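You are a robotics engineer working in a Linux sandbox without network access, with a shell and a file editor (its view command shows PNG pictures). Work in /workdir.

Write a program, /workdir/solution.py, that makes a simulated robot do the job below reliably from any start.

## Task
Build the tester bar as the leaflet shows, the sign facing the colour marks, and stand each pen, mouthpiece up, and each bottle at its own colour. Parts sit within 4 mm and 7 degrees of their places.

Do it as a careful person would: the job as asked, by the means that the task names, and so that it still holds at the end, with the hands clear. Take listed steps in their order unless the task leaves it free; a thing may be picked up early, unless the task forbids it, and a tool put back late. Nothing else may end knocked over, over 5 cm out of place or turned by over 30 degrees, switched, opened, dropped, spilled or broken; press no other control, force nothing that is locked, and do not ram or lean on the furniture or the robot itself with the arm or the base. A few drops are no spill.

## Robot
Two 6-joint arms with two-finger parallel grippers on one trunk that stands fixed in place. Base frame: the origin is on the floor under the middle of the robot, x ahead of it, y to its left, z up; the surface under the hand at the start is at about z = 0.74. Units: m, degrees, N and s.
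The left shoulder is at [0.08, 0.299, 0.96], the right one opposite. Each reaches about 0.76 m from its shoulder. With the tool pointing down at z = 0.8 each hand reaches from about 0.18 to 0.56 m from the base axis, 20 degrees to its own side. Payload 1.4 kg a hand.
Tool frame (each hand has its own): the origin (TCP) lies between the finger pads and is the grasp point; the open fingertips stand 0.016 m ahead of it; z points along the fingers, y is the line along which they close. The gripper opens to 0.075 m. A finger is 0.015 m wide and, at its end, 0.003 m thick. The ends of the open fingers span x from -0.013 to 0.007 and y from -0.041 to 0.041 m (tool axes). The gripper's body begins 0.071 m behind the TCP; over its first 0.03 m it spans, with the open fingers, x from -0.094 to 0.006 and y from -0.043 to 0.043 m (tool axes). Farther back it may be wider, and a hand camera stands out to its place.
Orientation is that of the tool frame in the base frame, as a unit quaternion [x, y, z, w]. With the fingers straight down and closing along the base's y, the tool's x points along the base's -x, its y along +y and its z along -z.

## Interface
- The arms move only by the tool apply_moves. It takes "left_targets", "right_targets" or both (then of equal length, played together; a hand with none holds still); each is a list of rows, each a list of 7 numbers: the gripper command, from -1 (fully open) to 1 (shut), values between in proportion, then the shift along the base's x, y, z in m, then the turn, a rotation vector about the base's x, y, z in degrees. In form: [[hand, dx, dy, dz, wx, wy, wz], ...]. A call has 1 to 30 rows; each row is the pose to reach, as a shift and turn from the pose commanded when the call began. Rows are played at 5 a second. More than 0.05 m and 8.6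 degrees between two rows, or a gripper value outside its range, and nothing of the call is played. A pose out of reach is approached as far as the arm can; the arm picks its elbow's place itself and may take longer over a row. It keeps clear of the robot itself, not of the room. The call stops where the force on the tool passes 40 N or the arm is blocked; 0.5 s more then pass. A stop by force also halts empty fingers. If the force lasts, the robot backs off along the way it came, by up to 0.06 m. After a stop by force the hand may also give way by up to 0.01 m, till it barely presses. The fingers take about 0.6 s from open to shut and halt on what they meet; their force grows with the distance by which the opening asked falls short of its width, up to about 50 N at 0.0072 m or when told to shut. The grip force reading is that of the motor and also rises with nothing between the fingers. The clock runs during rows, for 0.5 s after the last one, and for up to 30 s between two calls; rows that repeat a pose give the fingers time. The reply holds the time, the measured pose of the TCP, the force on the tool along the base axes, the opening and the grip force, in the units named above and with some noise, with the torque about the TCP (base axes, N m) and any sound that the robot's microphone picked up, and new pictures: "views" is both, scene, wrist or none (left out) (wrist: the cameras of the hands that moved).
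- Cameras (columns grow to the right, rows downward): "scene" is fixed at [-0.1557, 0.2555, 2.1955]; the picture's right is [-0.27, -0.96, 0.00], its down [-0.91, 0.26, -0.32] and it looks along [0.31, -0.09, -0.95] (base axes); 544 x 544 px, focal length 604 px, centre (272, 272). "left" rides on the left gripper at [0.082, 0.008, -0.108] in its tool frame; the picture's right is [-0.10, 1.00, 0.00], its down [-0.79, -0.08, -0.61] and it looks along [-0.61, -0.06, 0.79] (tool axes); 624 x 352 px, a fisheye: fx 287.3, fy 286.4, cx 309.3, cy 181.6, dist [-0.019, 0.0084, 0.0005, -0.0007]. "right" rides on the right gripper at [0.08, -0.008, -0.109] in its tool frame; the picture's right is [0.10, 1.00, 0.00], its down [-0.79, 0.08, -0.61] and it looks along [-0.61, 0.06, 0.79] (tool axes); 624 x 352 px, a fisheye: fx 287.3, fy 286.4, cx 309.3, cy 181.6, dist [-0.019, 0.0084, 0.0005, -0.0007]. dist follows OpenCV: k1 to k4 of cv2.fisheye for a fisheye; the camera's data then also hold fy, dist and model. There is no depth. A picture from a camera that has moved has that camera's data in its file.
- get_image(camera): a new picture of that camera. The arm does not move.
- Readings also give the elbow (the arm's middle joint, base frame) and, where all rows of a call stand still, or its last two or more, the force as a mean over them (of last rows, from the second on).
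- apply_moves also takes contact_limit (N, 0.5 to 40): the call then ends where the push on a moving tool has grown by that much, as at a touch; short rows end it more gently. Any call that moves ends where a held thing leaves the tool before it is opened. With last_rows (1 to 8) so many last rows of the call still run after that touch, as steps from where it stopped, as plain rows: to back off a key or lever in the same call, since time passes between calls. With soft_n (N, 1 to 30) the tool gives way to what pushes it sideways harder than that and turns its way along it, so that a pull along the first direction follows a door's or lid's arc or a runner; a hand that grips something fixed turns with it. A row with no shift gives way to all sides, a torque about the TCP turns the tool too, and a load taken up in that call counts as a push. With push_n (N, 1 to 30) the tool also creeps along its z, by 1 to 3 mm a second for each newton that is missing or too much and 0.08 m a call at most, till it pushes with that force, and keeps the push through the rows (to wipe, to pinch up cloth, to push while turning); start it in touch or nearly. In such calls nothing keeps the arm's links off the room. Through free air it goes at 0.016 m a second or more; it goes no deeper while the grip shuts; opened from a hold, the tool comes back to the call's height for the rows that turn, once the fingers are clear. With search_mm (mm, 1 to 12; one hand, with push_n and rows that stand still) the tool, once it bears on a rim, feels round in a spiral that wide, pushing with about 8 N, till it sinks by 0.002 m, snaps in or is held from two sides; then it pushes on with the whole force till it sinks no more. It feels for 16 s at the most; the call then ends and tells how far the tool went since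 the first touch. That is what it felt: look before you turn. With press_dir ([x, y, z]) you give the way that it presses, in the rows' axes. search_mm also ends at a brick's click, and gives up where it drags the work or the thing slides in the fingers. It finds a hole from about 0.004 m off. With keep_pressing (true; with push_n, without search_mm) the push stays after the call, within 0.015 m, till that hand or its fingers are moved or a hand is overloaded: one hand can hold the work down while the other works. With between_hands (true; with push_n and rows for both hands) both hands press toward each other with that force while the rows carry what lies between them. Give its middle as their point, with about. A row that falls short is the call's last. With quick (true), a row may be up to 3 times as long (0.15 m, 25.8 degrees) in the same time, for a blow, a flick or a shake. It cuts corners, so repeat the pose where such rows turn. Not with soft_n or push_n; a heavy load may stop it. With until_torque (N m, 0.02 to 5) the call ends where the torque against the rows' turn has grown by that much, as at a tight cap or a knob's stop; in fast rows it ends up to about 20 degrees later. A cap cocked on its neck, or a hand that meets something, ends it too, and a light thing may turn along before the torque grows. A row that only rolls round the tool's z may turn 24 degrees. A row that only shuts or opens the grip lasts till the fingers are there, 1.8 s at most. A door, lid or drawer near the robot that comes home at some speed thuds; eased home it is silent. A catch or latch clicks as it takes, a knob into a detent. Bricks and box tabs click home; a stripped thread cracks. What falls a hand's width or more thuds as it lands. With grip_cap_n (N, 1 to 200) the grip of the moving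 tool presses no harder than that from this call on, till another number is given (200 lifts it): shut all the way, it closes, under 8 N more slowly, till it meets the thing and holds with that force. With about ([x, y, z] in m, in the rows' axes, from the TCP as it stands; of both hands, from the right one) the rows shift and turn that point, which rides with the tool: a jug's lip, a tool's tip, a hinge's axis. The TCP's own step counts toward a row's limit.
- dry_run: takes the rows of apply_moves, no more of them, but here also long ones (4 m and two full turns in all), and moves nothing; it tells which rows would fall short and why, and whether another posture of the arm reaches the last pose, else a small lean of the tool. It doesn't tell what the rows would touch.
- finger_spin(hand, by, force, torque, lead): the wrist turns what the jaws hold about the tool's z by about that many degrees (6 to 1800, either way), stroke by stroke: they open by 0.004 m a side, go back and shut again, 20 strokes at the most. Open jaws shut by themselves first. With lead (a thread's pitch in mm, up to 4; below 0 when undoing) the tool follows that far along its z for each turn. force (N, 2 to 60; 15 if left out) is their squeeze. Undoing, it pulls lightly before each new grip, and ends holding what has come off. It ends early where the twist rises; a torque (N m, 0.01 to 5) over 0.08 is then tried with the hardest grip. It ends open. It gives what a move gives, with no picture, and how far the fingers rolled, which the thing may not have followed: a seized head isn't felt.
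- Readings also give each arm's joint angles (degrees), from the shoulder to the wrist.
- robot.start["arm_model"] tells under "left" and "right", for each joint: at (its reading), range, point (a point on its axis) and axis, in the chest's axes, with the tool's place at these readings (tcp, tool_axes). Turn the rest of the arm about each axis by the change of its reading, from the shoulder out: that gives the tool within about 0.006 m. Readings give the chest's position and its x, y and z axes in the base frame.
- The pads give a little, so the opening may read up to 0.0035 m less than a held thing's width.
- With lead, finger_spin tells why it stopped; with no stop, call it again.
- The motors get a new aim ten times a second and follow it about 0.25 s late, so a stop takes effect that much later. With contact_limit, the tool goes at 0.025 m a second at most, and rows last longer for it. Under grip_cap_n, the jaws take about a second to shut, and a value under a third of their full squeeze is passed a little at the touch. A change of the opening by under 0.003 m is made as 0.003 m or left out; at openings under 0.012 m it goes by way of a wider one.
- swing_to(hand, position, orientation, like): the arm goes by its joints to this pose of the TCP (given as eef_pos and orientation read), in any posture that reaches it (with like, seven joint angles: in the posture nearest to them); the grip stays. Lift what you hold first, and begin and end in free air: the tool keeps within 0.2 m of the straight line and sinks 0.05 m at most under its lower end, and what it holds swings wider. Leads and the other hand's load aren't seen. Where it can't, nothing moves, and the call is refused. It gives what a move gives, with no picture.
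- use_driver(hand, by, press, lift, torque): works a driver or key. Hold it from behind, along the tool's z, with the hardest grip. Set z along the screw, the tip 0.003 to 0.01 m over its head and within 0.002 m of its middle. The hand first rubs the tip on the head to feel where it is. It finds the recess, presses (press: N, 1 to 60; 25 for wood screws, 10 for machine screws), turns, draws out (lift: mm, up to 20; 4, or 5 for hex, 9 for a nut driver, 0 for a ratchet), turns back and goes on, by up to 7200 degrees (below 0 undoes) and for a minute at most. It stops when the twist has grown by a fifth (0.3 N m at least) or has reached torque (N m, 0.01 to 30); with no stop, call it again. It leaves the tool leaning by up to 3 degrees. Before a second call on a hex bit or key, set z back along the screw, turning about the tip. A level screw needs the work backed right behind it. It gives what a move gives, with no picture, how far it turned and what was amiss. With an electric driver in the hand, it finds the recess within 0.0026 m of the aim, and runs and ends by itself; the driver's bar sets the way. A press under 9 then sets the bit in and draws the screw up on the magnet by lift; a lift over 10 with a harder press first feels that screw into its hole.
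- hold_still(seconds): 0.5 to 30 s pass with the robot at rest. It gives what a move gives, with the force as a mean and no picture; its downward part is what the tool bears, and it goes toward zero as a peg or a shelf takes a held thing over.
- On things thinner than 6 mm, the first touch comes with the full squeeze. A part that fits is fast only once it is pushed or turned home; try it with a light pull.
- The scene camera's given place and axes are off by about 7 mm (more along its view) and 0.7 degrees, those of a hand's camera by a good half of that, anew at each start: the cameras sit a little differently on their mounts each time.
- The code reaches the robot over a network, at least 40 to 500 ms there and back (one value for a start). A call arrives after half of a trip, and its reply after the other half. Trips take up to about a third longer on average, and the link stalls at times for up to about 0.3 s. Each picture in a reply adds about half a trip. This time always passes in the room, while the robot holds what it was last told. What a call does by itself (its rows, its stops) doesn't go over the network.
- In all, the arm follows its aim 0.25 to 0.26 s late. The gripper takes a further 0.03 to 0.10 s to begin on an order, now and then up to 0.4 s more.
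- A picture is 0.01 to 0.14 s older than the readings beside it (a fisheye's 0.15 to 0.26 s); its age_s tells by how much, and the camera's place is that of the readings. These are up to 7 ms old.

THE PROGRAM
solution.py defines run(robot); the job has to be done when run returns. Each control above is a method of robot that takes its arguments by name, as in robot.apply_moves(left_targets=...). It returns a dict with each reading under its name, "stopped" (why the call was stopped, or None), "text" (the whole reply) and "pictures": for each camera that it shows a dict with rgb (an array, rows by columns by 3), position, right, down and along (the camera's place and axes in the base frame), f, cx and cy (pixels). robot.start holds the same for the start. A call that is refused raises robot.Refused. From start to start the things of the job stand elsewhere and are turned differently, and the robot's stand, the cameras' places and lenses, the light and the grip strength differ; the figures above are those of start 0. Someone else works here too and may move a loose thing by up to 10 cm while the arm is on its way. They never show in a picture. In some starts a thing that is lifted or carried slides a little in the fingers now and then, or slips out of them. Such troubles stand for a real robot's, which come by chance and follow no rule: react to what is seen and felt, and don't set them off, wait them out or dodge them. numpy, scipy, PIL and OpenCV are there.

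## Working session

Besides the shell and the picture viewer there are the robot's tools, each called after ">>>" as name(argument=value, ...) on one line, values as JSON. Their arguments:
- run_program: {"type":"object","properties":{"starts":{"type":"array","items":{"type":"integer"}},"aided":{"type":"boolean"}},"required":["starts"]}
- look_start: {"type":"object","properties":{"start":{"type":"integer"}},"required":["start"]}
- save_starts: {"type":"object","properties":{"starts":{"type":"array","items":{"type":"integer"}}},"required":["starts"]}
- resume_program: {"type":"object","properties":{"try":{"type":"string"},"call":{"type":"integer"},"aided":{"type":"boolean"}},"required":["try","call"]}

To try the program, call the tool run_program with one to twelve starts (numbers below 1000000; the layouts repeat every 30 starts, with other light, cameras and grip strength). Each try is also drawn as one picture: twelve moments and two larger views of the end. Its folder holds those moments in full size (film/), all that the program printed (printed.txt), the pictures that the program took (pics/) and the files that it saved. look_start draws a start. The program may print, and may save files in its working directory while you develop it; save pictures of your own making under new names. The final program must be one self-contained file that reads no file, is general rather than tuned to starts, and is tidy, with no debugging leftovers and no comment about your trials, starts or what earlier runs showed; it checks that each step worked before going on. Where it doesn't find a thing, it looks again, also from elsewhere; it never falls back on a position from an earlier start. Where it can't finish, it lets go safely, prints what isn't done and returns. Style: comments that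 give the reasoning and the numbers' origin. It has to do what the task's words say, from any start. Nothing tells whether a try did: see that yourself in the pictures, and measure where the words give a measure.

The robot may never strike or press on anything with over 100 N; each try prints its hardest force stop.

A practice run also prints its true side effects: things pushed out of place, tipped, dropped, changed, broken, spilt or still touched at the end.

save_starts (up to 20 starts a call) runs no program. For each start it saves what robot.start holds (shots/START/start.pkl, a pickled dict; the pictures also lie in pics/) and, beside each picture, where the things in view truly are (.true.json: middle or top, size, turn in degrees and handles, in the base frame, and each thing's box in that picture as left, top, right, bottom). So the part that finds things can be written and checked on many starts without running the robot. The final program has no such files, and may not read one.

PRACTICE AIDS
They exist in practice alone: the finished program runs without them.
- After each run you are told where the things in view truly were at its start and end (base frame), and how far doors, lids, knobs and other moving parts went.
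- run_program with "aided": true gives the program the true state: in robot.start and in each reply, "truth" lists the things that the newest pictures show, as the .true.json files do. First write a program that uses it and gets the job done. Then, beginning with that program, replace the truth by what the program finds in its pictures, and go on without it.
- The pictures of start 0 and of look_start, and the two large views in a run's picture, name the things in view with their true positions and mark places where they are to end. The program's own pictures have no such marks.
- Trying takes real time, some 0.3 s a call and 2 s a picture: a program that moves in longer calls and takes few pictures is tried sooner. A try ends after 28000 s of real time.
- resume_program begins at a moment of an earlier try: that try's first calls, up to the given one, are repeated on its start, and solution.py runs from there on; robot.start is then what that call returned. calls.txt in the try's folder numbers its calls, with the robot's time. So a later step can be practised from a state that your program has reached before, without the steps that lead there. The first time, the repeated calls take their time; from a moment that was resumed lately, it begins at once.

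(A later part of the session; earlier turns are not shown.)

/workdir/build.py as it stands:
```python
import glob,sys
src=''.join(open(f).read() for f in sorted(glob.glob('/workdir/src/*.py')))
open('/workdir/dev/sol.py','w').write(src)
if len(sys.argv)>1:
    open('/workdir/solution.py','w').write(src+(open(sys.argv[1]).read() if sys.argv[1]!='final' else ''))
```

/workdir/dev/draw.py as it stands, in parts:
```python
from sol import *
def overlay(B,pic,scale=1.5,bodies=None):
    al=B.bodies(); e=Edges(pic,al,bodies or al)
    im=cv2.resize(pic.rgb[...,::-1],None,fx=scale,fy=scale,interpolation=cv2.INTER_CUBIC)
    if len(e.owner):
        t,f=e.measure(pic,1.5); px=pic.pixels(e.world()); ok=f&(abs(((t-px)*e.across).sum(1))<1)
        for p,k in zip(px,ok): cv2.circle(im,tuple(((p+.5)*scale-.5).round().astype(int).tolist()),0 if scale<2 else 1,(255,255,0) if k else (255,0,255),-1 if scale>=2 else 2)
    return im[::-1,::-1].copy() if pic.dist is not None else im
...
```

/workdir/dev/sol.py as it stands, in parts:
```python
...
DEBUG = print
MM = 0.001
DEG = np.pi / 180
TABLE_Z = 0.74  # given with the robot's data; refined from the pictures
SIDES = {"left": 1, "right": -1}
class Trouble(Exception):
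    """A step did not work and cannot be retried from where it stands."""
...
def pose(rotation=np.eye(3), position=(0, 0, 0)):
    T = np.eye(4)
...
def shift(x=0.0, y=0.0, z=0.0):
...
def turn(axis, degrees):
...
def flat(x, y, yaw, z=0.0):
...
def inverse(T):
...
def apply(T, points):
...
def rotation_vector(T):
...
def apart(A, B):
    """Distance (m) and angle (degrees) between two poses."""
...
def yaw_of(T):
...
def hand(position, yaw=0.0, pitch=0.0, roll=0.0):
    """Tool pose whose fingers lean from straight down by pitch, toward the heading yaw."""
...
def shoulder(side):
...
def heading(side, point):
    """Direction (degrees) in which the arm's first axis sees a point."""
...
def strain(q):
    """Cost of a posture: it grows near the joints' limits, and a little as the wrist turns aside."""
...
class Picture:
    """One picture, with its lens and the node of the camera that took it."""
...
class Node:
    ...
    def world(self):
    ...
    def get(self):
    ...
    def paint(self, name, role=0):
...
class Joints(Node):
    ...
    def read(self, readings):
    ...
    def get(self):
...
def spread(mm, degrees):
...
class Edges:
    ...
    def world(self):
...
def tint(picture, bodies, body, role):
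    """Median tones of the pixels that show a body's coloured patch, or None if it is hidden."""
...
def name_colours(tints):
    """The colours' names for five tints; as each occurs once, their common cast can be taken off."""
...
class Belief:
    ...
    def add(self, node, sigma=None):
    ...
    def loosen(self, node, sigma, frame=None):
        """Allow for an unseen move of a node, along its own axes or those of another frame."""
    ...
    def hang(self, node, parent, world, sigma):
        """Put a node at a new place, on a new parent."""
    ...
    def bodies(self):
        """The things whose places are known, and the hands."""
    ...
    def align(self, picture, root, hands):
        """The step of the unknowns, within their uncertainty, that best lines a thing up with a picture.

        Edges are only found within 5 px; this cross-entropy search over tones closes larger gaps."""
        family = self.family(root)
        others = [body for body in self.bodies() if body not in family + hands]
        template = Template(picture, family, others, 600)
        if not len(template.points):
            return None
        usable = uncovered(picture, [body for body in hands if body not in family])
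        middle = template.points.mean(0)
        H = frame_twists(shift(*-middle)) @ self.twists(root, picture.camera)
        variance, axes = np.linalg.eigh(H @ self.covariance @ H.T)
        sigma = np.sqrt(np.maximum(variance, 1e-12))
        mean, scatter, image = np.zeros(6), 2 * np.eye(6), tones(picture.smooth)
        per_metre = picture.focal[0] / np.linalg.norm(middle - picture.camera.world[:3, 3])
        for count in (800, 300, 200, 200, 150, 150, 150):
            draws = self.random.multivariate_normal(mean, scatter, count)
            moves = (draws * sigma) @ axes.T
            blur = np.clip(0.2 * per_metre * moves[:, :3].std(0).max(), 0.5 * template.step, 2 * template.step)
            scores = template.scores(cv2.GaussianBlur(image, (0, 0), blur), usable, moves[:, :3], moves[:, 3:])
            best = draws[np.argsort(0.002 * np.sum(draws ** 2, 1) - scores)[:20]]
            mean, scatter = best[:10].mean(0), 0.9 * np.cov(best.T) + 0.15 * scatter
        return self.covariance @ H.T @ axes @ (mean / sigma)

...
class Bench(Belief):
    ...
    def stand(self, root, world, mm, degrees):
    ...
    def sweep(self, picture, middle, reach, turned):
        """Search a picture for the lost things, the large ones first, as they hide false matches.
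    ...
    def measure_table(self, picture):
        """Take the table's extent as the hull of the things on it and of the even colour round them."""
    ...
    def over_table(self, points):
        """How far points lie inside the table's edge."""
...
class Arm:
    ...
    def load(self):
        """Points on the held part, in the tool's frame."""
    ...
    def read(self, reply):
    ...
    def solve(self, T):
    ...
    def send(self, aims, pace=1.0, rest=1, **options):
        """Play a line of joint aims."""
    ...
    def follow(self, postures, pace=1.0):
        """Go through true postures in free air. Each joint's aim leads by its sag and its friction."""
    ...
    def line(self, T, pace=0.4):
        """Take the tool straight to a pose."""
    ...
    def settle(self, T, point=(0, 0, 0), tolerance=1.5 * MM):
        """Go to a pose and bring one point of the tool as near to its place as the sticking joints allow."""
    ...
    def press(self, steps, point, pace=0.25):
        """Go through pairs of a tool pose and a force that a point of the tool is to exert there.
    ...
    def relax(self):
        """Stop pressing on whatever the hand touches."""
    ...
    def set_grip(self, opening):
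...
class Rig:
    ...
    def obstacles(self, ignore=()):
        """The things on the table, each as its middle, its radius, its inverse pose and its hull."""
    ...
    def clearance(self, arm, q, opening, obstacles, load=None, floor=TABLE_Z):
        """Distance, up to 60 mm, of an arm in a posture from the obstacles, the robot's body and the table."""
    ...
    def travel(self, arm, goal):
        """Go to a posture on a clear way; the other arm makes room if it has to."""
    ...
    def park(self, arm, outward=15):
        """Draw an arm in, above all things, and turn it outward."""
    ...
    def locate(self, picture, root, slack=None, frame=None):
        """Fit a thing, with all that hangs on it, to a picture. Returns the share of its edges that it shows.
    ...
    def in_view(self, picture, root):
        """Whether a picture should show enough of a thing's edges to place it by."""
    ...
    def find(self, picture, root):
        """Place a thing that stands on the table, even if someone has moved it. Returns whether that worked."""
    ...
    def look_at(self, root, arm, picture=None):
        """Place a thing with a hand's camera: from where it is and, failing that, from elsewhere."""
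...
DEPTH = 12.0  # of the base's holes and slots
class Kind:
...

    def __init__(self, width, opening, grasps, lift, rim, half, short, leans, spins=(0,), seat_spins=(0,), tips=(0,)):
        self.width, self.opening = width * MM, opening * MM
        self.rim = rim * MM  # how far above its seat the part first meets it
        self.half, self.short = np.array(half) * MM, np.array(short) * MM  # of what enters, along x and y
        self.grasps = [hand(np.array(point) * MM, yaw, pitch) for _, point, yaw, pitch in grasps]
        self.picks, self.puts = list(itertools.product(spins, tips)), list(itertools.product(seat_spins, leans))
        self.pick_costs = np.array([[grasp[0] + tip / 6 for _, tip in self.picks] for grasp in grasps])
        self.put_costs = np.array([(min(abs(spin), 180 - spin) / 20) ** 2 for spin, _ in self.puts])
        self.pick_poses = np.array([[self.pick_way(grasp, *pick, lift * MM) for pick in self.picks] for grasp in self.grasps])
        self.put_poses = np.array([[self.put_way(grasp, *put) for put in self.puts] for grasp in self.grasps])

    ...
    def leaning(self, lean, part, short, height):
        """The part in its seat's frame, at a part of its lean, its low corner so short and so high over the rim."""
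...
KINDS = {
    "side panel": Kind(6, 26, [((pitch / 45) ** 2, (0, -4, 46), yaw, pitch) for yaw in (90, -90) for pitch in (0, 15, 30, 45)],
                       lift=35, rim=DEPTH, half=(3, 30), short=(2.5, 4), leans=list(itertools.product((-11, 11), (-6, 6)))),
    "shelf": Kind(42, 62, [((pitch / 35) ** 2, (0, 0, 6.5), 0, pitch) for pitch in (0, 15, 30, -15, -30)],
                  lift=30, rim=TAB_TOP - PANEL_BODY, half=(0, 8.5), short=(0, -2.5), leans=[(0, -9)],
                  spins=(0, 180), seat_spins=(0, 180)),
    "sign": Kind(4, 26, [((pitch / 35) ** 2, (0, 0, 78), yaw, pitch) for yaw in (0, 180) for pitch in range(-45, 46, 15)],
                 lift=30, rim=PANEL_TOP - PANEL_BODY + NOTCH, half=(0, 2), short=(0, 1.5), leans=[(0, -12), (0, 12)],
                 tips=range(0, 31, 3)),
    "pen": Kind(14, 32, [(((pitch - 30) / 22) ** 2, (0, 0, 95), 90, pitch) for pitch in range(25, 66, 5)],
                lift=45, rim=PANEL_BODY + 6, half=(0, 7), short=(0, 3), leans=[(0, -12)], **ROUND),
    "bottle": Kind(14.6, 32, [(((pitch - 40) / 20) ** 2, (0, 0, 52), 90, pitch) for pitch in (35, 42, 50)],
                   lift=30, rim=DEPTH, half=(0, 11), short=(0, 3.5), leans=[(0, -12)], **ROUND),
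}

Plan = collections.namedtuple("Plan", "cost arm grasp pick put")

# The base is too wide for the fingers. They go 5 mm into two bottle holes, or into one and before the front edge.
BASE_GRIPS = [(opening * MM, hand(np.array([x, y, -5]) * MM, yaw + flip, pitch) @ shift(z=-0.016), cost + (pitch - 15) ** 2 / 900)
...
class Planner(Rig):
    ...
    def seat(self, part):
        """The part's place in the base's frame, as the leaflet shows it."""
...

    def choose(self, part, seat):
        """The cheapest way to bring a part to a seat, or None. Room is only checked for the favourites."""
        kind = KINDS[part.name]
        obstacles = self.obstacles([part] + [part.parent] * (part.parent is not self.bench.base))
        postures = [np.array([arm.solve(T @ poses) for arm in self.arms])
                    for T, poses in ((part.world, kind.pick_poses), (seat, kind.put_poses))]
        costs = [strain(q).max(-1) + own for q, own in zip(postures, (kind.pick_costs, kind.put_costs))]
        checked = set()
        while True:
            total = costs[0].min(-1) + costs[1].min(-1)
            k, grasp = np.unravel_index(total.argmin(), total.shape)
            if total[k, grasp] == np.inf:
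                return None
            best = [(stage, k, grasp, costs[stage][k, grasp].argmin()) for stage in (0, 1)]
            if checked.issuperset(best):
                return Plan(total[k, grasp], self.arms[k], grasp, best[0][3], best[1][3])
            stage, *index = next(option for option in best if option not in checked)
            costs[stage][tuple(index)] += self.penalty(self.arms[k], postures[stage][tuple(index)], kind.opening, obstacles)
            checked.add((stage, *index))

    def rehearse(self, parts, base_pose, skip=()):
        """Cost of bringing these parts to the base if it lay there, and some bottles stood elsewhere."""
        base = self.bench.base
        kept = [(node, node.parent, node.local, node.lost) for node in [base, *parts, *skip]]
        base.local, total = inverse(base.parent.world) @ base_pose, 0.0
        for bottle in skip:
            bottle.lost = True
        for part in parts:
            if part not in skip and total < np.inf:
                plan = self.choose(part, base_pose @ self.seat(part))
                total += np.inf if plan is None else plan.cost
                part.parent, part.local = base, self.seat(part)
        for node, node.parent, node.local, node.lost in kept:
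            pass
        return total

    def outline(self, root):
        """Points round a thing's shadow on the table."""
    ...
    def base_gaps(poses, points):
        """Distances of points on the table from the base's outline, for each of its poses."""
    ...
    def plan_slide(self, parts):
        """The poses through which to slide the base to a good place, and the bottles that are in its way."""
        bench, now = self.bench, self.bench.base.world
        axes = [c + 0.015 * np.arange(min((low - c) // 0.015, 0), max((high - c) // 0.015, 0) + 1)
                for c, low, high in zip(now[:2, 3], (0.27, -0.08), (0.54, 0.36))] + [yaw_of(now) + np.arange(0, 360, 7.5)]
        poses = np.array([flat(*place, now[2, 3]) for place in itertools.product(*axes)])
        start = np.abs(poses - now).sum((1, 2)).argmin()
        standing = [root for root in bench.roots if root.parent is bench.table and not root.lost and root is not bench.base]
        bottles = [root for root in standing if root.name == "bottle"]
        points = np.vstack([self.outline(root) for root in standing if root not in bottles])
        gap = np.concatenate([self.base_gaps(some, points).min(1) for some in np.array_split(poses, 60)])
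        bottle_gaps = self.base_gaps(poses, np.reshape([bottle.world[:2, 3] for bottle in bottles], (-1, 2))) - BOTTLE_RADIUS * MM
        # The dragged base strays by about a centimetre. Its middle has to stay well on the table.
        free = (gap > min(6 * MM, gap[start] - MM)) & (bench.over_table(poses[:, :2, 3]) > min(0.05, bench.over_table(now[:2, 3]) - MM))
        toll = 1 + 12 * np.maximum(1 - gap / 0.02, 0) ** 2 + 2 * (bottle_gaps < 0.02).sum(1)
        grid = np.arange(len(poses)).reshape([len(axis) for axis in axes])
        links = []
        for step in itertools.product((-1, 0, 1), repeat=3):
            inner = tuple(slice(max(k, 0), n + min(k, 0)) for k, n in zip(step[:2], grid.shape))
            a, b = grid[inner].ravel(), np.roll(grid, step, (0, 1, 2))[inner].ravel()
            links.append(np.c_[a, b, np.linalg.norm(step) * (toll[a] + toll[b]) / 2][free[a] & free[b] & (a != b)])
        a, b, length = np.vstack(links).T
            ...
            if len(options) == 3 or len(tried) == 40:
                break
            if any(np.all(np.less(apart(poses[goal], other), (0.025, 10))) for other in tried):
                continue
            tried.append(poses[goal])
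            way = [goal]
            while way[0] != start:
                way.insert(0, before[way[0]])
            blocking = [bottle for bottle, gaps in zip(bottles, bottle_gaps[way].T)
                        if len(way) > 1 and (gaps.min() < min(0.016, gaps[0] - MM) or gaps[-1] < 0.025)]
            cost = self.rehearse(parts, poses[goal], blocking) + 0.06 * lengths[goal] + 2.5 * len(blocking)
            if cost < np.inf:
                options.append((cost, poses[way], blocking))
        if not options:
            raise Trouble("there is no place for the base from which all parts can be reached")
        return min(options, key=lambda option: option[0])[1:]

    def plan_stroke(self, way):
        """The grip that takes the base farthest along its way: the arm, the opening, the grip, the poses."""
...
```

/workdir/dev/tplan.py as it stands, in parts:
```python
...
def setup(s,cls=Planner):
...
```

```bash
cd /workdir && cat > dev/t19.py <<'E'
from tplan import *
np.set_printoptions(precision=3,suppress=True)
P,B=setup(19); g=flat(.36,.18,-36,B.base.world[2,3]); B.stand(B.base,g,1,1)
for p in [*B.panels,B.shelf,B.sign,*B.pens,*B.bottles[:4]]: p.parent,p.local=B.base,P.seat(p)
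p=B.bottles[4]; print(p.world[:3,3]*1000)
k=KINDS[p.name]; ob=P.obstacles([p])
for arm in P.arms:
  for gi in range(len(k.grasps)):
    for w in range(len(k.picks)):
        q=arm.solve(p.world@k.pick_poses[gi,w]); 
        if strain(q).max()<np.inf: print(arm.side,gi,k.picks[w],'%.1f'%strain(q).max(),q[1].round(),[round(P.clearance(arm,x,k.opening,ob,floor=.73)*1000) for x in q])
E
OMP_NUM_THREADS=1 python3 dev/t19.py
```

```text
[198. -68. 740.]
left 0 (0, 0) 0.0 [ 71.  23. 129.  -7.  96.   8.] [-38, -52, -52, -52]
left 0 (12, 0) 0.1 [ 73.  24. 127.  -4. 103.  20.] [-38, -75, -75, -53]
left 0 (24, 0) 0.2 [ 75.  25. 124.   2. 111.  32.] [-38, -83, -83, -53]
left 0 (36, 0) 0.3 [ 76.  27. 120.   9. 117.  46.] [-39, -83, -83, -53]
left 0 (48, 0) 0.4 [ 77.  30. 115.  19. 121.  60.] [-47, -83, -83, -53]
left 0 (60, 0) 0.5 [ 78.  33. 108.  29. 124.  74.] [-51, -83, -83, -53]
left 0 (72, 0) 0.6 [ 78.  37. 101.  41. 125.  89.] [-38, -83, -83, -53]
left 0 (84, 0) 1.0 [ 78.  41.  94.  52. 124. 103.] [-38, -83, -83, -53]
left 0 (264, 0) 0.6 [ 61.  40.  97.  48.  55. -98.] [20, -16, -16, -6]
left 0 (276, 0) 0.5 [ 61.  35. 104.  36.  55. -83.] [13, -17, -17, -10]
left 0 (288, 0) 0.5 [ 61.  32. 111.  25.  57. -68.] [8, -18, -18, -13]
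left 0 (300, 0) 0.4 [ 62.  29. 117.  14.  61. -54.] [2, -18, -18, -13]
left 0 (312, 0) 0.2 [ 63.  26. 122.   6.  66. -40.] [1, -18, -18, -13]
left 0 (324, 0) 0.1 [ 65.  25. 126.  -1.  72. -27.] [-7, -16, -16, -12]
left 0 (336, 0) 0.0 [ 67.  24. 128.  -5.  80. -15.] [-18, -21, -21, -20]
left 0 (348, 0) 0.0 [ 69.  23. 129.  -7.  88.  -3.] [-36, -33, -33, -27]
left 1 (0, 0) 0.0 [ 72.  22. 136. -19.  97.   8.] [-59, -54, -54, -54]
left 1 (12, 0) 0.1 [ 74.  23. 134. -16. 107.  19.] [-59, -78, -78, -70]
left 1 (24, 0) 0.2 [ 77.  24. 130.  -9. 115.  32.] [-59, -97, -97, -70]
left 1 (36, 0) 0.4 [ 79.  26. 125.   1. 123.  45.] [-59, -100, -100, -70]
left 1 (48, 0) 0.6 [ 80.  29. 118.  13. 128.  60.] [-59, -100, -100, -70]
left 1 (60, 0) 0.7 [ 81.  34. 110.  27. 131.  76.] [-59, -100, -100, -70]
left 1 (72, 0) 0.7 [ 81.  39. 101.  42. 132.  93.] [-59, -100, -100, -70]
left 1 (84, 0) 2.3 [ 81.  44.  91.  57. 131. 108.] [-59, -100, -100, -70]
left 1 (264, 0) 1.2 [  58.   42.   95.   51.   49. -102.] [28, -6, -6, 1]
left 1 (276, 0) 0.7 [ 58.  37. 105.  36.  48. -86.] [24, -11, -11, -4]
left 1 (288, 0) 0.6 [ 58.  32. 114.  21.  50. -70.] [16, -13, -13, -7]
left 1 (300, 0) 0.5 [ 59.  28. 121.   8.  54. -54.] [10, -14, -14, -9]
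left 1 (312, 0) 0.3 [ 61.  25. 128.  -4.  60. -40.] [2, -14, -14, -10]
left 1 (324, 0) 0.2 [ 63.  23. 132. -12.  68. -27.] [-6, -15, -15, -11]
left 1 (336, 0) 0.1 [ 66.  22. 135. -18.  77. -15.] [-23, -22, -22, -21]
left 1 (348, 0) 0.0 [ 69.  22. 136. -20.  87.  -3.] [-39, -35, -35, -29]
left 2 (0, 0) 0.0 [ 72.  23. 143. -35.  99.   7.] [-76, -56, -56, -56]
left 2 (12, 0) 0.2 [ 76.  23. 141. -31. 110.  18.] [-84, -79, -79, -79]
left 2 (24, 0) 0.4 [ 79.  24. 137. -23. 121.  30.] [-84, -99, -99, -89]
left 2 (36, 0) 0.6 [ 82.  26. 130. -10. 130.  44.] [-84, -114, -114, -89]
left 2 (48, 0) 0.8 [ 83.  30. 122.   6. 136.  61.] [-84, -119, -119, -89]
left 2 (60, 0) 0.9 [ 84.  35. 111.  25. 139.  79.] [-84, -119, -119, -89]
left 2 (72, 0) 1.2 [ 84.  42.  99.  45. 140.  98.] [-84, -119, -119, -89]
left 2 (276, 0) 0.9 [ 55.  39. 104.  37.  40. -90.] [35, 1, 1, 4]
left 2 (288, 0) 0.9 [ 55.  33. 116.  17.  42. -71.] [25, -5, -5, -1]
left 2 (300, 0) 0.7 [ 56.  28. 126.  -1.  46. -54.] [16, -9, -9, -4]
left 2 (312, 0) 0.5 [ 58.  25. 133. -16.  54. -38.] [7, -11, -11, -7]
left 2 (324, 0) 0.3 [ 61.  24. 139. -26.  63. -25.] [-5, -13, -13, -10]
left 2 (336, 0) 0.1 [ 64.  23. 142. -33.  74. -14.] [-25, -23, -23, -23]
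left 2 (348, 0) 0.0 [ 68.  22. 144. -36.  86.  -3.] [-41, -38, -38, -33]
right 0 (36, 0) 0.8 [ 72.  18. 132.  34. 125.  98.] [-39, -83, -83, -53]
right 0 (48, 0) 0.6 [ 72.  14. 138.  24. 125.  84.] [-47, -83, -83, -53]
right 0 (60, 0) 0.5 [ 71.  11. 143.  14. 123.  69.] [-51, -83, -83, -53]
right 0 (72, 0) 0.4 [ 70.   7. 148.   5. 119.  54.] [-38, -83, -83, -53]
right 0 (84, 0) 0.3 [ 68.   5. 153.  -4. 114.  40.] [-38, -83, -83, -53]
right 0 (96, 0) 0.1 [ 66.   3. 156. -10. 107.  26.] [-39, -83, -83, -53]
right 0 (108, 0) 0.0 [ 63.   2. 158. -14.  99.  13.] [-38, -78, -78, -53]
right 0 (120, 0) 0.0 [ 59.   2. 158. -15.  90.   0.] [-38, -56, -56, -53]
right 0 (132, 0) 0.0 [ 56.   2. 158. -14.  81. -12.] [-38, -34, -34, -31]
right 0 (144, 0) 0.1 [ 53.   3. 156. -10.  73. -25.] [-18, -23, -23, -21]
right 0 (156, 0) 0.2 [ 50.   5. 153.  -4.  66. -39.] [-10, -17, -17, -14]
right 0 (168, 0) 0.4 [ 48.   7. 148.   4.  61. -53.] [0, -17, -17, -12]
right 0 (180, 0) 0.5 [ 47.  10. 143.  14.  57. -68.] [2, -18, -18, -13]
right 0 (192, 0) 0.6 [ 47.  14. 138.  24.  55. -83.] [7, -18, -18, -13]
right 0 (204, 0) 0.7 [ 47.  18. 132.  34.  55. -98.] [13, -18, -18, -11]
right 1 (36, 0) 2.2 [ 76.  22. 130.  38. 131. 104.] [-59, -100, -100, -70]
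right 1 (48, 0) 0.7 [ 76.  16. 138.  25. 132.  89.] [-59, -100, -100, -70]
right 1 (60, 0) 0.7 [ 76.  12. 145.  12. 131.  72.] [-59, -100, -100, -70]
right 1 (72, 0) 0.5 [ 74.   8. 152.  -1. 127.  56.] [-59, -100, -100, -70]
right 1 (84, 0) 0.4 [ 72.   5. 157. -13. 120.  40.] [-59, -100, -100, -70]
right 1 (96, 0) 0.3 [ 69.   3. 162. -21. 112.  26.] [-59, -100, -100, -70]
right 1 (108, 0) 0.6 [ 64.   2. 164. -26. 101.  13.] [-59, -81, -81, -70]
right 1 (120, 0) 0.7 [ 59.   1. 165. -28.  90.   0.] [-59, -58, -58, -58]
right 1 (132, 0) 0.6 [ 55.   2. 164. -27.  79. -12.] [-44, -37, -37, -32]
right 1 (144, 0) 0.3 [ 50.   3. 162. -21.  69. -26.] [-26, -25, -25, -22]
right 1 (156, 0) 0.4 [ 47.   4. 158. -13.  60. -40.] [-9, -16, -16, -13]
right 1 (168, 0) 0.5 [ 44.   7. 152.  -2.  53. -55.] [1, -14, -14, -10]
right 1 (180, 0) 0.7 [ 43.  11. 145.  11.  49. -72.] [8, -14, -14, -10]
right 1 (192, 0) 0.7 [ 42.  16. 138.  25.  48. -88.] [15, -13, -13, -8]
right 1 (204, 0) 2.0 [  43.   21.  130.   37.   49. -104.] [23, -11, -11, -4]
right 2 (48, 0) 1.5 [ 81.  20. 136.  28. 140.  96.] [-84, -119, -119, -89]
right 2 (60, 0) 0.9 [ 81.  14. 146.  10. 139.  77.] [-84, -119, -119, -89]
right 2 (72, 0) 0.8 [ 79.  10. 155.  -8. 135.  58.] [-84, -119, -119, -89]
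right 2 (84, 0) 0.7 [ 76.   7. 162. -24. 128.  41.] [-84, -116, -116, -89]
right 2 (96, 0) 1.5 [ 72.   6. 168. -37. 117.  26.] [-84, -102, -102, -89]
right 2 (144, 0) 1.6 [ 47.   5. 168. -37.  63. -25.] [-28, -26, -26, -23]
right 2 (156, 0) 0.7 [ 42.   7. 163. -25.  52. -40.] [-9, -15, -15, -13]
right 2 (168, 0) 0.8 [ 39.   9. 155.  -9.  45. -57.] [4, -11, -11, -7]
right 2 (180, 0) 0.9 [ 38.  14. 146.   9.  41. -76.] [14, -9, -9, -5]
right 2 (192, 0) 1.4 [ 38.  20. 137.  27.  40. -95.] [24, -6, -6, -1]
```

```bash
cd /workdir && python3 - <<'E'
import re
p='src/50_plan.py'; s=open(p).read()
s=s.replace('''for pitch in (35, 42, 50)],
                   lift=30, rim=DEPTH, half=(0, 11)''','''for pitch in (35, 42, 50, -20)],
                   lift=30, rim=DEPTH, half=(0, 11)''')
s=s.replace('''    def choose(self, part, seat):
        """The cheapest way to bring a part to a seat, or None. Room is only checked for the favourites."""
        kind = KINDS[part.name]
        obstacles = self.obstacles([part] + [part.parent] * (part.parent is not self.bench.base))
        postures = [np.array([arm.solve(T @ poses) for arm in self.arms])
                    for T, poses in ((part.world, kind.pick_poses), (seat, kind.put_poses))]
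        costs = [strain(q).max(-1) + own for q, own in zip(postures, (kind.pick_costs, kind.put_costs))]
        checked = set()
''','''    def choose(self, part, seat, holding=None):
        """The cheapest way to bring a part to a seat, or None. Room is only checked for the favourites.

        With no seat only the pick is weighed; with the plan by which the part is held, only the rest."""
        kind = KINDS[part.name]
        obstacles = self.obstacles([part] + [part.parent] * (part.parent is not self.bench.base))
        postures = [np.array([arm.solve(T @ poses) for arm in self.arms])
                    for T, poses in ((part.world, kind.pick_poses), (part.world if seat is None else seat, kind.put_poses))]
        costs = [strain(q).max(-1) + own for q, own in zip(postures, (kind.pick_costs, kind.put_costs))]
        checked = set()
        if seat is None:
            costs[1][:] = 0
            checked.update((1, *index) for index in np.ndindex(costs[1].shape))
        if holding:
            index = (self.arms.index(holding.arm), holding.grasp, holding.pick)
            costs[0][:], costs[0][index] = np.inf, 0
            checked.add((0, *index))
''')
s=s.replace('''        for node, node.parent, node.local, node.lost in kept:
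            pass
''','''        for node, state in kept:
            node.parent, node.local, node.lost = state
''').replace("kept = [(node, node.parent, node.local, node.lost) for","kept = [(node, (node.parent, node.local, node.lost)) for")
s=s.replace('''        points = np.vstack([self.outline(root) for root in standing if root not in bottles])
''','''        points = np.vstack([self.outline(root) for root in standing if root not in bottles])
        # A bottle that only the steep grasp can take has to be stood elsewhere first, wherever the base goes.
        awkward = [bottle for bottle in bottles if (self.choose(bottle, None) or NO_PLAN).cost > 9]
        bottles = [bottle for bottle in bottles if bottle not in awkward]
''')
s=s.replace('''        for part in parts:
            kind, seats =''','''        for part in [part for part in parts if part not in awkward]:
            kind, seats =''')
s=s.replace("blocking = [bottle for bottle, gaps in zip(bottles, bottle_gaps[way].T)\n                        if","blocking = awkward + [bottle for bottle, gaps in zip(bottles, bottle_gaps[way].T)\n                                  if")
s=s.replace('''"cost arm grasp pick put")
''','''"cost arm grasp pick put")
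NO_PLAN = Plan(np.inf, None, 0, 0, 0)
''')
s=s.replace("(self.choose(bottle, None) or NO_PLAN).cost","self.choose(bottle, None).cost")
s=s.replace("                return None\n            best","                return NO_PLAN\n            best").replace("to a seat, or None. Room","to a seat. Room")
s=s.replace('''                plan = self.choose(part, base_pose @ self.seat(part))
                total += np.inf if plan is None else plan.cost
''','''                total += self.choose(part, base_pose @ self.seat(part)).cost
''')
s=s.replace('''def __init__(self, width, opening, grasps, lift, rim, half, short, leans, spins=(0,), seat_spins=(0,), tips=(0,)):
        self.width, self.opening = width * MM, opening * MM
''','''def __init__(self, width, opening, grasps, lift, rim, half, short, leans, sweep=0, spins=(0,), seat_spins=(0,), tips=(0,)):
        self.width, self.opening, self.sweep = width * MM, opening * MM, sweep * MM
''')
s=s.replace("leans=[(0, -9)],\n","leans=[(0, -9)], sweep=4,\n").replace("leans=[(0, -12), (0, 12)],\n","leans=[(0, -12), (0, 12)], sweep=4,\n")
open(p,'w').write(s)
E
cat > src/60_job.py <<'E'


# ---------------------------------------------------------------- the job

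GRIPPED = spread((1.5, 0.4, 1.5), (0.5, 1.5, 0.5))  # in the tool's frame: the pads fix all but their own plane
SLIDING = spread((4, 0.3, 4), (0.5, 6, 0.5))
UP = np.array([0, 0, 1.0])


class Job(Planner):
    """The steps of the job, each checked by a picture."""

    def __init__(self, robot):
        super().__init__(robot)
        bench = self.bench
        self.parts = [*bench.panels, bench.shelf, bench.sign, *bench.pens, *bench.bottles]  # in the leaflet's order
        self.arranged = None  # where the base lay when all parts were found to be in reach

    # ------------------------------------------------------------ finding everything

    def survey(self):
        """Find all things from above, then confirm them with the hands' cameras and read the colours."""
        bench = self.bench
        for arm in self.arms:
            self.locate(Picture(self.robot.start["pictures"][arm.side], arm.camera), arm.palm)
        for arm in self.arms:
            self.park(arm, 88)
        scene = self.picture()
        bench.sweep(scene, (0.47, 0.13), (0.32, 0.65), 36)
        bench.measure_table(scene)
        seen, tints = set(), {}
        for arm, yaws in zip(self.arms[::-1], ((10, 45), (25, -20))):
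            for yaw in yaws:
                self.travel(arm, arm.solve(hand(apply(flat(*shoulder(arm.side)[:2], yaw), (0.26, 0, 1.04)), yaw, 10)))
                picture = self.picture(arm)
                for root in bench.roots:
                    if not root.lost and self.in_view(picture, root) and self.find(picture, root):
                        seen.add(root)
                for part in bench.pens + bench.bottles:
                    if arm.side == "right" and part in bench.bodies():
                        value = tint(picture, bench.bodies(), part, 0)
                        if value is not None:
                            tints[part] = value
        DEBUG("unseen", [root.name for root in bench.roots if root not in seen], len(tints))
        for group in (bench.pens, bench.bottles):
            for part, name in zip(group, name_colours(np.array([tints[part] for part in group]))):
                part.paint(name)
            DEBUG([part.colour for part in group])

    # ------------------------------------------------------------ the base

    def arrange(self, parts):
        """Slide the base to where the hands can reach all its holes."""
        base = self.bench.base
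        way, blocking = self.plan_slide(parts)
        DEBUG("slide", len(way), way[-1][:2, 3].round(3), round(yaw_of(way[-1])), len(blocking))
        for bottle in blocking:
            self.set_aside(bottle, way)
        if len(way) > 2:
            self.stroke(way)
        if np.all(np.less(apart(base.world, way[-1]), (0.03, 12))) and self.rehearse(parts, base.world) < np.inf:
            self.arranged = base.world

    def approach(self, arm, root, target, poses):
        """Take the hand through poses in a thing's frame, and look at the thing from each of them."""
        planned = target()
        self.travel(arm, arm.solve(planned @ poses[0]))
        for k, T in enumerate(poses):
            if k:
                arm.settle(target() @ T)
            if not self.find(self.picture(arm), root) or np.any(np.greater(apart(planned, target()), (0.02, 10))):
                if k:
                    arm.line(arm.tool @ inverse(T) @ poses[0])
                self.look_at(root, arm, self.picture(arm))
                raise Trouble(f"the {root.name} has moved")

    def stroke(self, way):
        """Drag the base along its way, as far as one grip takes it."""
        base = self.bench.base
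        arm, opening, grip, poses = self.plan_stroke(way)
        arm.set_grip(opening)
        self.approach(arm, base, lambda: base.world, [shift(z=0.045) @ grip, shift(z=0.012) @ grip])
        arm.settle(base.world @ grip)
        arm.set_grip(0)
        DEBUG("base width", arm.width, opening)
        held = inverse(base.world) @ arm.tool
        if 0.012 < opening - arm.width < 0.025:
            arm.follow(arm.solve(poses[1:] @ held), 0.25)
            arm.relax()
        lies = arm.tool @ inverse(held)
        self.bench.stand(base, flat(*lies[:2, 3], yaw_of(lies), base.world[2, 3]), 5, 3)
        arm.set_grip(opening)
        arm.line(shift(z=0.06) @ arm.tool)
        self.look_at(base, arm, self.picture(arm))

    def set_aside(self, bottle, way):
        """Stand a bottle on a free spot that is easy to reach."""
        bench = self.bench
        spots = np.array(list(itertools.product(np.arange(0.28, 0.5, 0.02), np.arange(-0.45, 0.3, 0.02))))
        others = np.vstack([self.outline(root) for root in bench.roots
                            if root.parent is bench.table and not root.lost and root is not bottle])
        room = np.minimum.reduce([cdist(spots, others).min(1), self.base_gaps(way, spots).min(0), bench.over_table(spots)])
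        merit = np.minimum(room, 0.09) - 0.1 * np.linalg.norm(spots - (0.36, -0.2), axis=1)
        for k in np.argsort(-merit)[:30]:
            place = flat(*spots[k], heading("right", spots[k]) - 90, bench.table.world[2, 3])
            plan = self.choose(bottle, place)
            if room[k] > 0.04 and plan.arm:
                self.fetch(bottle, plan)
                place = place @ turn("z", KINDS["bottle"].puts[plan.put][0])
                arm = plan.arm
                self.travel(arm, arm.solve(place @ shift(z=0.03) @ inverse(bottle.local)))
                self.locate(self.picture(arm), bottle, SLIDING, arm.tool)
                arm.settle(place @ shift(z=3 * MM) @ inverse(bottle.local))
                arm.press([(place @ inverse(bottle.local), -3 * UP)], bottle.local[:3, 3])
                self.let_go(arm)
                bench.stand(bottle, flat(*bottle.world[:2, 3], 0, place[2, 3]), 3, 0)
                self.withdraw(arm)
                self.look_at(bottle, arm, self.picture(arm))
                return
        raise Trouble("there is no free spot for a bottle that is in the way")

    # ------------------------------------------------------------ taking a part

    def fetch(self, part, plan):
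        bench, arm, kind = self.bench, plan.arm, KINDS[part.name]
        root = part if part.parent is bench.table else part.parent
        standoff, entry, held, lifted = kind.pick_poses[plan.grasp, plan.pick]
        arm.set_grip(kind.opening)
        self.approach(arm, root, lambda: part.world, [standoff, entry @ shift(z=-0.024)])
        stood = part.world
        arm.settle(stood @ entry)
        arm.grip = 0
        arm.send([arm.aim], rest=4)
        DEBUG("width", arm.width)
        if abs(arm.width + MM - kind.width) > 2.5 * MM:
            arm.set_grip(kind.opening)
            self.withdraw(arm)
            raise Trouble(f"the fingers missed the {part.name}")
        # The pads centre the part and turn it into their plane; within that plane it stays as it stood.
        meant = inverse(kind.grasps[plan.grasp])
        off = inverse(arm.tool) @ stood @ turn("z", kind.picks[plan.pick][0]) @ inverse(meant)
        local = shift(off[0, 3], 0, off[2, 3]) @ turn("y", rotation_vector(off)[1] / DEG) @ meant
        bench.hang(part, arm.joints, arm.tool @ local, np.zeros(6))
        bench.loosen(part, GRIPPED, arm.tool)
        arm.held, arm.plan = part, plan
        arm.line(pose((stood @ lifted)[:3, :3], arm.tool[:3, 3] + (stood @ (lifted - held))[:3, 3]))
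        DEBUG("in hand", self.locate(self.picture(arm), part, SLIDING, arm.tool))

    def let_go(self, arm):
        part, arm.held = arm.held, None
        arm.relax()
        self.bench.hang(part, self.bench.base, part.world, spread(1.5, 2))
        arm.set_grip(KINDS[part.name].opening)

    def withdraw(self, arm):
        arm.line(arm.tool @ shift(z=-0.05))

    # ------------------------------------------------------------ putting it in its place

    def observe(self, arm, watcher=None):
        """Place the held part and the base anew."""
        for eye in filter(None, (arm, watcher)):
            picture = self.picture(eye)
            self.bench.loosen(arm.held, 0.3 * GRIPPED, arm.tool)
            share = self.locate(picture, arm.held, SLIDING, arm.tool)
            found = self.find(picture, self.bench.base)
            DEBUG("observe", eye.side, round(share, 2), found, round(self.shares[None], 2), self.report(arm.held))

    def report(self, part):
        off = inverse(self.bench.base.world @ self.seat(part)) @ part.world
        return (off[:3, 3] / MM).round(1), (off[:2, 2] / DEG).round(1), round(yaw_of(off), 1)

    def insert(self, arm):
        bench, part = self.bench, arm.held
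        kind = KINDS[part.name]
        plan = self.choose(part, bench.base.world @ self.seat(part), arm.plan)
        if not plan.arm:
            raise Trouble(f"the {part.name}'s place is out of reach")
        spin, lean = kind.puts[plan.put]

        def seat():
            return bench.base.world @ self.seat(part) @ turn("z", spin)

        def tool(T):
            return seat() @ T @ inverse(part.local)

        def force(x, y, z):
            return seat()[:3, :3] @ (x, y, -z)

        def above(height):
            return shift(-kind.sweep) @ kind.leaning(lean, 1, 1, height)

        corner = kind.corner(lean)
        self.travel(arm, arm.solve(tool(above(0.025))))
        self.observe(arm)
        for _ in range(3):
            arm.settle(tool(above(0.005)), apply(part.local, corner), 1.2 * MM)
            self.observe(arm)
            if np.linalg.norm((apply(part.world, corner) - apply(seat() @ above(0), corner))[:2]) < 1.5 * MM:
                break
        point = apply(part.local, corner)
        toward = np.sign(lean) * np.sign(kind.short)
        arm.press([(tool(above(-1.5 * MM)), force(0, 0, 1.5))], point)
        DEBUG("touch", self.report(part))
        if kind.sweep:
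            arm.press([(tool(kind.leaning(lean, 1, 1, -1.5 * MM)), force(1.5, 0, 1.5))], point, 0.1)
            DEBUG("sweep", self.report(part))
        arm.press([(tool(kind.leaning(lean, 1, 0, -1.5 * MM)), force(*1.2 * toward, 1.5))], point, 0.15)
        DEBUG("drag", self.report(part))
        arm.press([(tool(kind.leaning(lean, k, 0, -2 * MM)), force(*toward, 2.5)) for k in (0.7, 0.4, 0.2, 0)], point)
        DEBUG("upright", self.report(part))
        self.observe(arm)
        for k in range(6):
            height = apply(inverse(seat()), part.world[:3, 3])[2]
            if height < 1.5 * MM:
                break
            goal = max(height - 0.012, 0)
            arm.press([(tool(shift(z=goal)), force(0, 0, 3))], part.local[:3, 3])
            DEBUG("push", self.report(part))
        self.observe(arm)
        self.let_go(arm)
        self.withdraw(arm)
        self.find(self.picture(arm), bench.base)
        DEBUG("placed", self.shares[part], self.report(part))

    def step(self, parts):
        part = parts[0]
        if self.arranged is None:
            return self.arrange(parts)
        plan = self.choose(part, self.bench.base.world @ self.seat(part))
        DEBUG("plan", part.name, part.colour, plan.cost, plan.arm.side, plan[2:])
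        self.fetch(part, plan)
        self.insert(plan.arm)
E
cat > dev/devrun.py <<'E'
"""dev wrapper: logging, checkpoints, overlays"""
import sys,os,json,pickle,time,traceback
sys.path.insert(0,'/workdir/dev')
import sol
from sol import *
from draw import overlay
np.set_printoptions(precision=4,suppress=True,linewidth=200,legacy='1.25')
class Proxy:
    def __init__(s,r): s.r=r; s.n=0; s.start=r.start; s.Refused=r.Refused; s.truth=r.start.get('truth'); s.t=0
    def __getattr__(s,name):
        f=getattr(s.r,name)
        def g(**k):
            s.n+=1; out=f(**k)
            if out.get('truth'): s.truth=out['truth']
            s.t=out.get('time_s',s.t); s.last=out
            if out.get('stopped'): print('   STOP',out['text'][:300])
            return out
        return g
class Dev(Job):
    def __getstate__(s): return {k:v for k,v in s.__dict__.items() if k not in('robot','pend')}
    def flush(s):
        p=getattr(s,'pend',None)
        if p: cv2.imwrite('o%03d.jpg'%p[0],overlay(s.bench,p[1],1.5),[1,88]); s.pend=None
    def picture(s,arm=None):
        s.flush(); p=super().picture(arm); s.pend=(s.robot.n,p); print(' [pic %d %s t=%.0f]'%(s.robot.n,arm.side if arm else 'scene',s.robot.t)); return p
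    def call(s,name,**k): s.flush(); return super().call(name,**k)
    def save(s,tag):
        s.flush(); s.ncall=s.robot.n; pickle.dump(s,open('ck_%d.pkl'%s.robot.n,'wb')); print('== CK',s.robot.n,tag,'cpu %.0f'%time.process_time(),flush=True)
    def true(s,name):
        return [t for t in s.robot.truth or [] if name in t['name']]
def begin(robot,ck=None):
    sys.stdout=open('out.txt','w',buffering=1); R=Proxy(robot)
    if ck: J=pickle.load(open(ck,'rb')); J.robot=R; R.n=J.ncall
    else: J=Dev(R)
    return J
E
cat > solution.py <<'E'
import sys; sys.path.insert(0,'/workdir/dev')
from devrun import *
def run(robot):
    J=begin(robot)
    try:
        J.survey(); J.save('survey')
        for k in range(3):
            try:
                if J.arranged is None: J.arrange(J.parts)
            except Trouble as e: print('TROUBLE',e)
        J.save('arranged')
        for k in range(2):
            J.step(J.parts[k:]); J.save('part %d'%k)
    except Exception: traceback.print_exc(file=sys.stdout)
    J.flush()
E
python3 build.py
```

```text
(no output)
```

>>> run_program(starts=[0], aided=true)

```text
start 0: the program ran to its end; ended at 228 s after 91 calls; force stops 0; side effects: none; picture: runs/012_start0/film.png
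truly, at the start (base frame, m): tester bar base middle [0.404, 0.26, 0.751], turned 83.0 degrees; side panel middle [0.409, 0.627, 0.79], turned -111.0 degrees; side panel middle [0.388, 0.571, 0.79], turned -111.0 degrees; pen shelf middle [0.272, 0.552, 0.757], turned -106.0 degrees; sign middle [0.515, 0.489, 0.79], turned -82.0 degrees; brown tester pen middle [0.501, -0.111, 0.81], turned 83.0 degrees; tobacco tester bottle middle [0.356, -0.126, 0.771], turned -65.0 degrees; green tester pen middle [0.518, 0.023, 0.81], turned 83.0 degrees; menthol tester bottle middle [0.282, 0.06, 0.771], turned -105.0 degrees; yellow tester pen middle [0.495, -0.156, 0.81], turned 83.0 degrees; vanilla tester bottle middle [0.473, 0.094, 0.771], turned -2.0 degrees; red tester pen middle [0.512, -0.022, 0.81], turned 83.0 degrees; cherry tester bottle middle [0.246, -0.088, 0.771], turned -165.0 degrees; blue tester pen middle [0.506, -0.066, 0.81], turned 83.0 degrees; blueberry tester bottle middle [0.4, -0.011, 0.771], turned 156.0 degrees; shelf rest middle [0.272, 0.552, 0.747], turned -106.0 degrees
truly, at the end (base frame, m): tester bar base middle [0.399, 0.338, 0.751], turned -80.0 degrees; side panel middle [0.4, 0.452, 0.791], turned -79.0 degrees; side panel middle [0.441, 0.232, 0.791], turned -79.0 degrees; pen shelf middle [0.272, 0.552, 0.757], turned -106.0 degrees; sign middle [0.515, 0.489, 0.79], turned -82.0 degrees; brown tester pen middle [0.501, -0.111, 0.81], turned 83.0 degrees; tobacco tester bottle middle [0.356, -0.126, 0.771], turned -65.0 degrees; green tester pen middle [0.518, 0.023, 0.81], turned 83.0 degrees; menthol tester bottle middle [0.282, 0.06, 0.771], turned -105.0 degrees; yellow tester pen middle [0.495, -0.156, 0.81], turned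 83.0 degrees; vanilla tester bottle middle [0.473, 0.094, 0.771], turned -2.0 degrees; red tester pen middle [0.512, -0.022, 0.81], turned 83.0 degrees; cherry tester bottle middle [0.246, -0.088, 0.771], turned -165.0 degrees; blue tester pen middle [0.506, -0.066, 0.81], turned 83.0 degrees; blueberry tester bottle middle [0.4, -0.011, 0.771], turned 156.0 degrees; tester bar leaflet middle [0.69, 0.278, 0.873], turned -95.0 degrees
```

```bash
cd /workdir/runs/012_start0 && cat out.txt; ls
```

```text
 [pic 3 scene t=10]
leaflet 0.68; base 0.92; panel block 0.87; shelf rest 0.49; sign block 0.81; pen block 0.86; brown 0.49; green 0.66; yellow 0.83; red 0.75; blue 0.73;  [pic 5 right t=45]
 [pic 7 right t=53]
 [pic 9 left t=60]
 [pic 11 left t=65]
unseen ['leaflet', 'bottle'] 10
['green', 'red', 'blue', 'brown', 'yellow']
['brown', 'green', 'yellow', 'red', 'blue']
== CK 11 survey cpu 59
slide 26 [0.428 0.325] -84 0
 [pic 14 left t=85]
 [pic 19 left t=90]
base width 0.019 0.036000000000000004
 [pic 32 left t=135]
== CK 32 arranged cpu 72
plan side panel None 0.2840668130956051 left (1, 0, 2)
 [pic 35 left t=143]
 [pic 37 left t=145]
width 0.005
 [pic 41 left t=151]
in hand 0.5238095238095238
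 [pic 43 left t=158]
observe left 0.6 True 0.98 (array([ 0.1,  6.3, 41.3]), array([10.5, -6.9]), 0.4)
 [pic 50 left t=166]
observe left 0.62 True 0.96 (array([-1.2,  5.2, 21.9]), array([10.9, -6.4]), 0.2)
 [pic 52 left t=167]
observe left 0.62 True 0.95 (array([-1.1,  3.8, 21.6]), array([10.9, -5.9]), 0.2)
touch (array([-0.3,  1. , 12.1]), array([10.7, -5.5]), -0.1)
drag (array([ 4.3, -3. , 11.4]), array([10.1, -5.5]), -0.3)
upright (array([ 3.9, -7.4, 12.3]), array([-0.5,  1.6]), 0.4)
 [pic 56 left t=175]
observe left 0.68 True 0.94 (array([ 2.1,  2.1, 11.1]), array([-0.5,  1. ]), -1.3)
push (array([ 1.6,  2.4, 10.1]), array([-0.3, -0.2]), -0.1)
push (array([1.3, 2.7, 9.8]), array([-0.3, -0.3]), -0.1)
push (array([1.3, 3. , 9.9]), array([-0.3, -0.4]), -0.1)
push (array([1.2, 3.3, 9.9]), array([-0.2, -0.4]), -0.1)
push (array([1.2, 3.2, 9.8]), array([-0.2, -0.4]), -0.1)
push (array([1.2, 3.2, 9.8]), array([-0.2, -0.4]), -0.1)
 [pic 63 left t=183]
observe left 0.75 True 0.95 (array([2.3, 3.7, 9.2]), array([-0.5, -1.3]), -0.1)
 [pic 67 left t=189]
placed 0.7253521126760564 (array([1.9, 4.5, 9.8]), array([-1.8, -1.2]), -1.4)
== CK 67 part 0 cpu 81
plan side panel None 0.10489685266030788 left (0, 0, 0)
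 [pic 70 left t=193]
 [pic 72 left t=196]
width 0.005
 [pic 76 left t=202]
in hand 0.7777777777777778
 [pic 78 left t=209]
observe left 0.5 True 0.98 (array([-5.3,  7. , 41.5]), array([-10.4,  -6.8]), 0.3)
 [pic 81 left t=212]
observe left 0.5 True 0.98 (array([ 1.5,  3.6, 20.7]), array([-10.7,  -6.3]), -0.1)
touch (array([ 1.4,  4.8, 13.8]), array([-10.6,  -6.2]), -0.2)
drag (array([-4.3, -4.2, 11. ]), array([-10. ,  -5.1]), -0.1)
upright (array([-2.7, -7.5,  4.7]), array([0.6, 1.3]), -0.5)
 [pic 85 left t=221]
observe left 0.94 True 0.97 (array([ 0.1, -5.8,  4.9]), array([0.2, 1.2]), -0.9)
push (array([-0.8, -3.6, -1.8]), array([0.1, 1. ]), -0.6)
 [pic 87 left t=222]
observe left 0.88 True 0.95 (array([ 0. ,  0.2, -1.6]), array([0.2, 0.8]), 0.4)
 [pic 91 left t=228]
placed 0.7520661157024794 (array([ 1.5,  0.4, -1. ]), array([-1.3,  1.6]), -0.6)
== CK 91 part 1 cpu 87
calls.txt
ck_11.pkl
ck_32.pkl
ck_67.pkl
ck_91.pkl
film
film.png
o003.jpg
o005.jpg
o007.jpg
o009.jpg
o011.jpg
o014.jpg
o019.jpg
o032.jpg
o035.jpg
o037.jpg
o041.jpg
o043.jpg
o050.jpg
o052.jpg
o056.jpg
o063.jpg
o067.jpg
o070.jpg
o072.jpg
o076.jpg
o078.jpg
o081.jpg
o085.jpg
o087.jpg
o091.jpg
out.txt
pics
printed.txt
solution.py
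```

View /workdir/runs/012_start0/film.png

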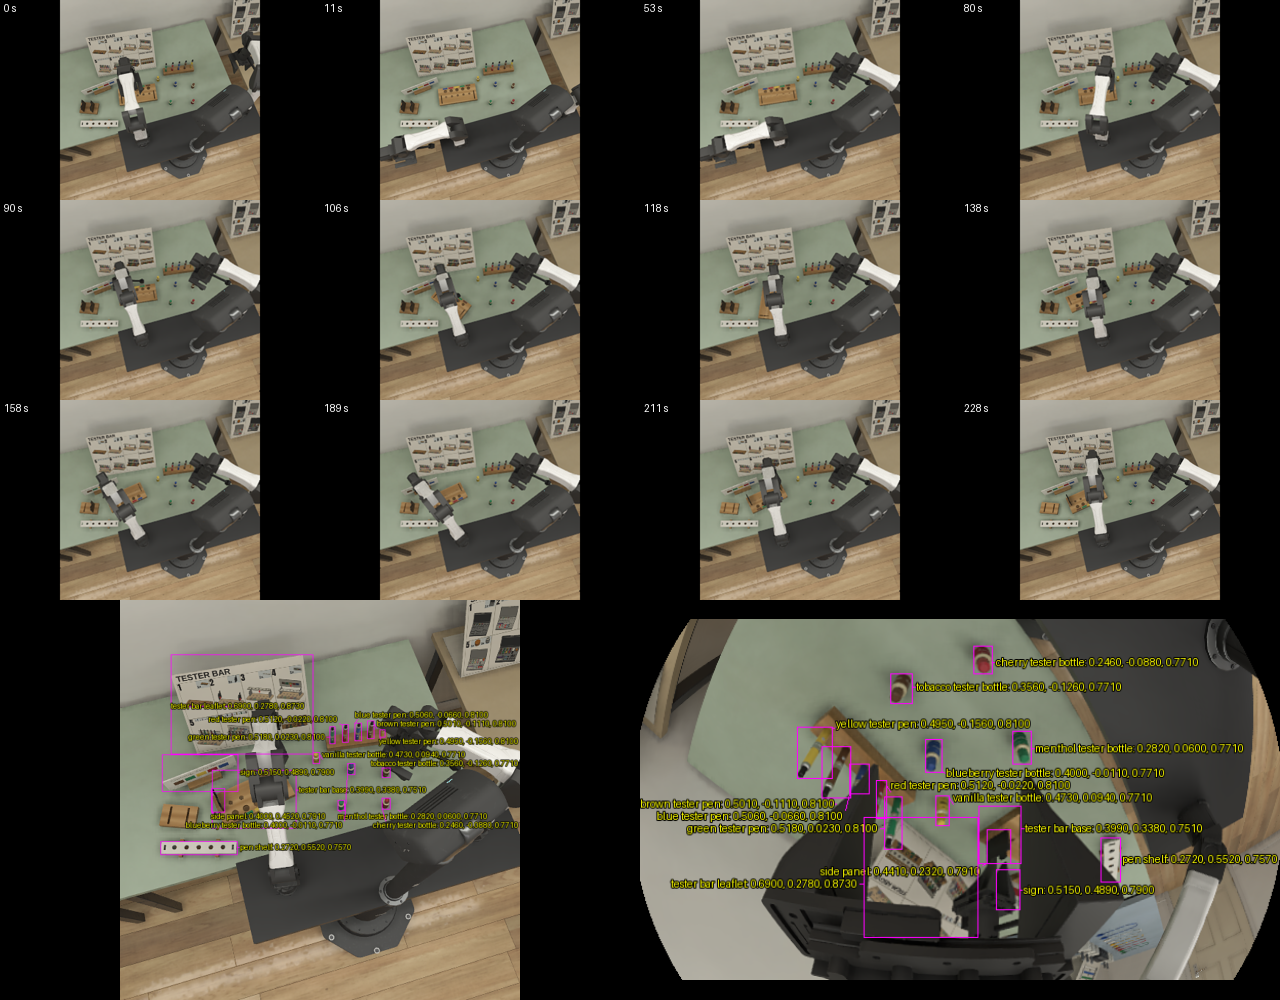

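```bash
cd /workdir/runs/012_start0 && python3 ../../sheet.py ../../v/a.png 2 1 o037.jpg o041.jpg o052.jpg o056.jpg o063.jpg o067.jpg
```

```text
(no output)
```

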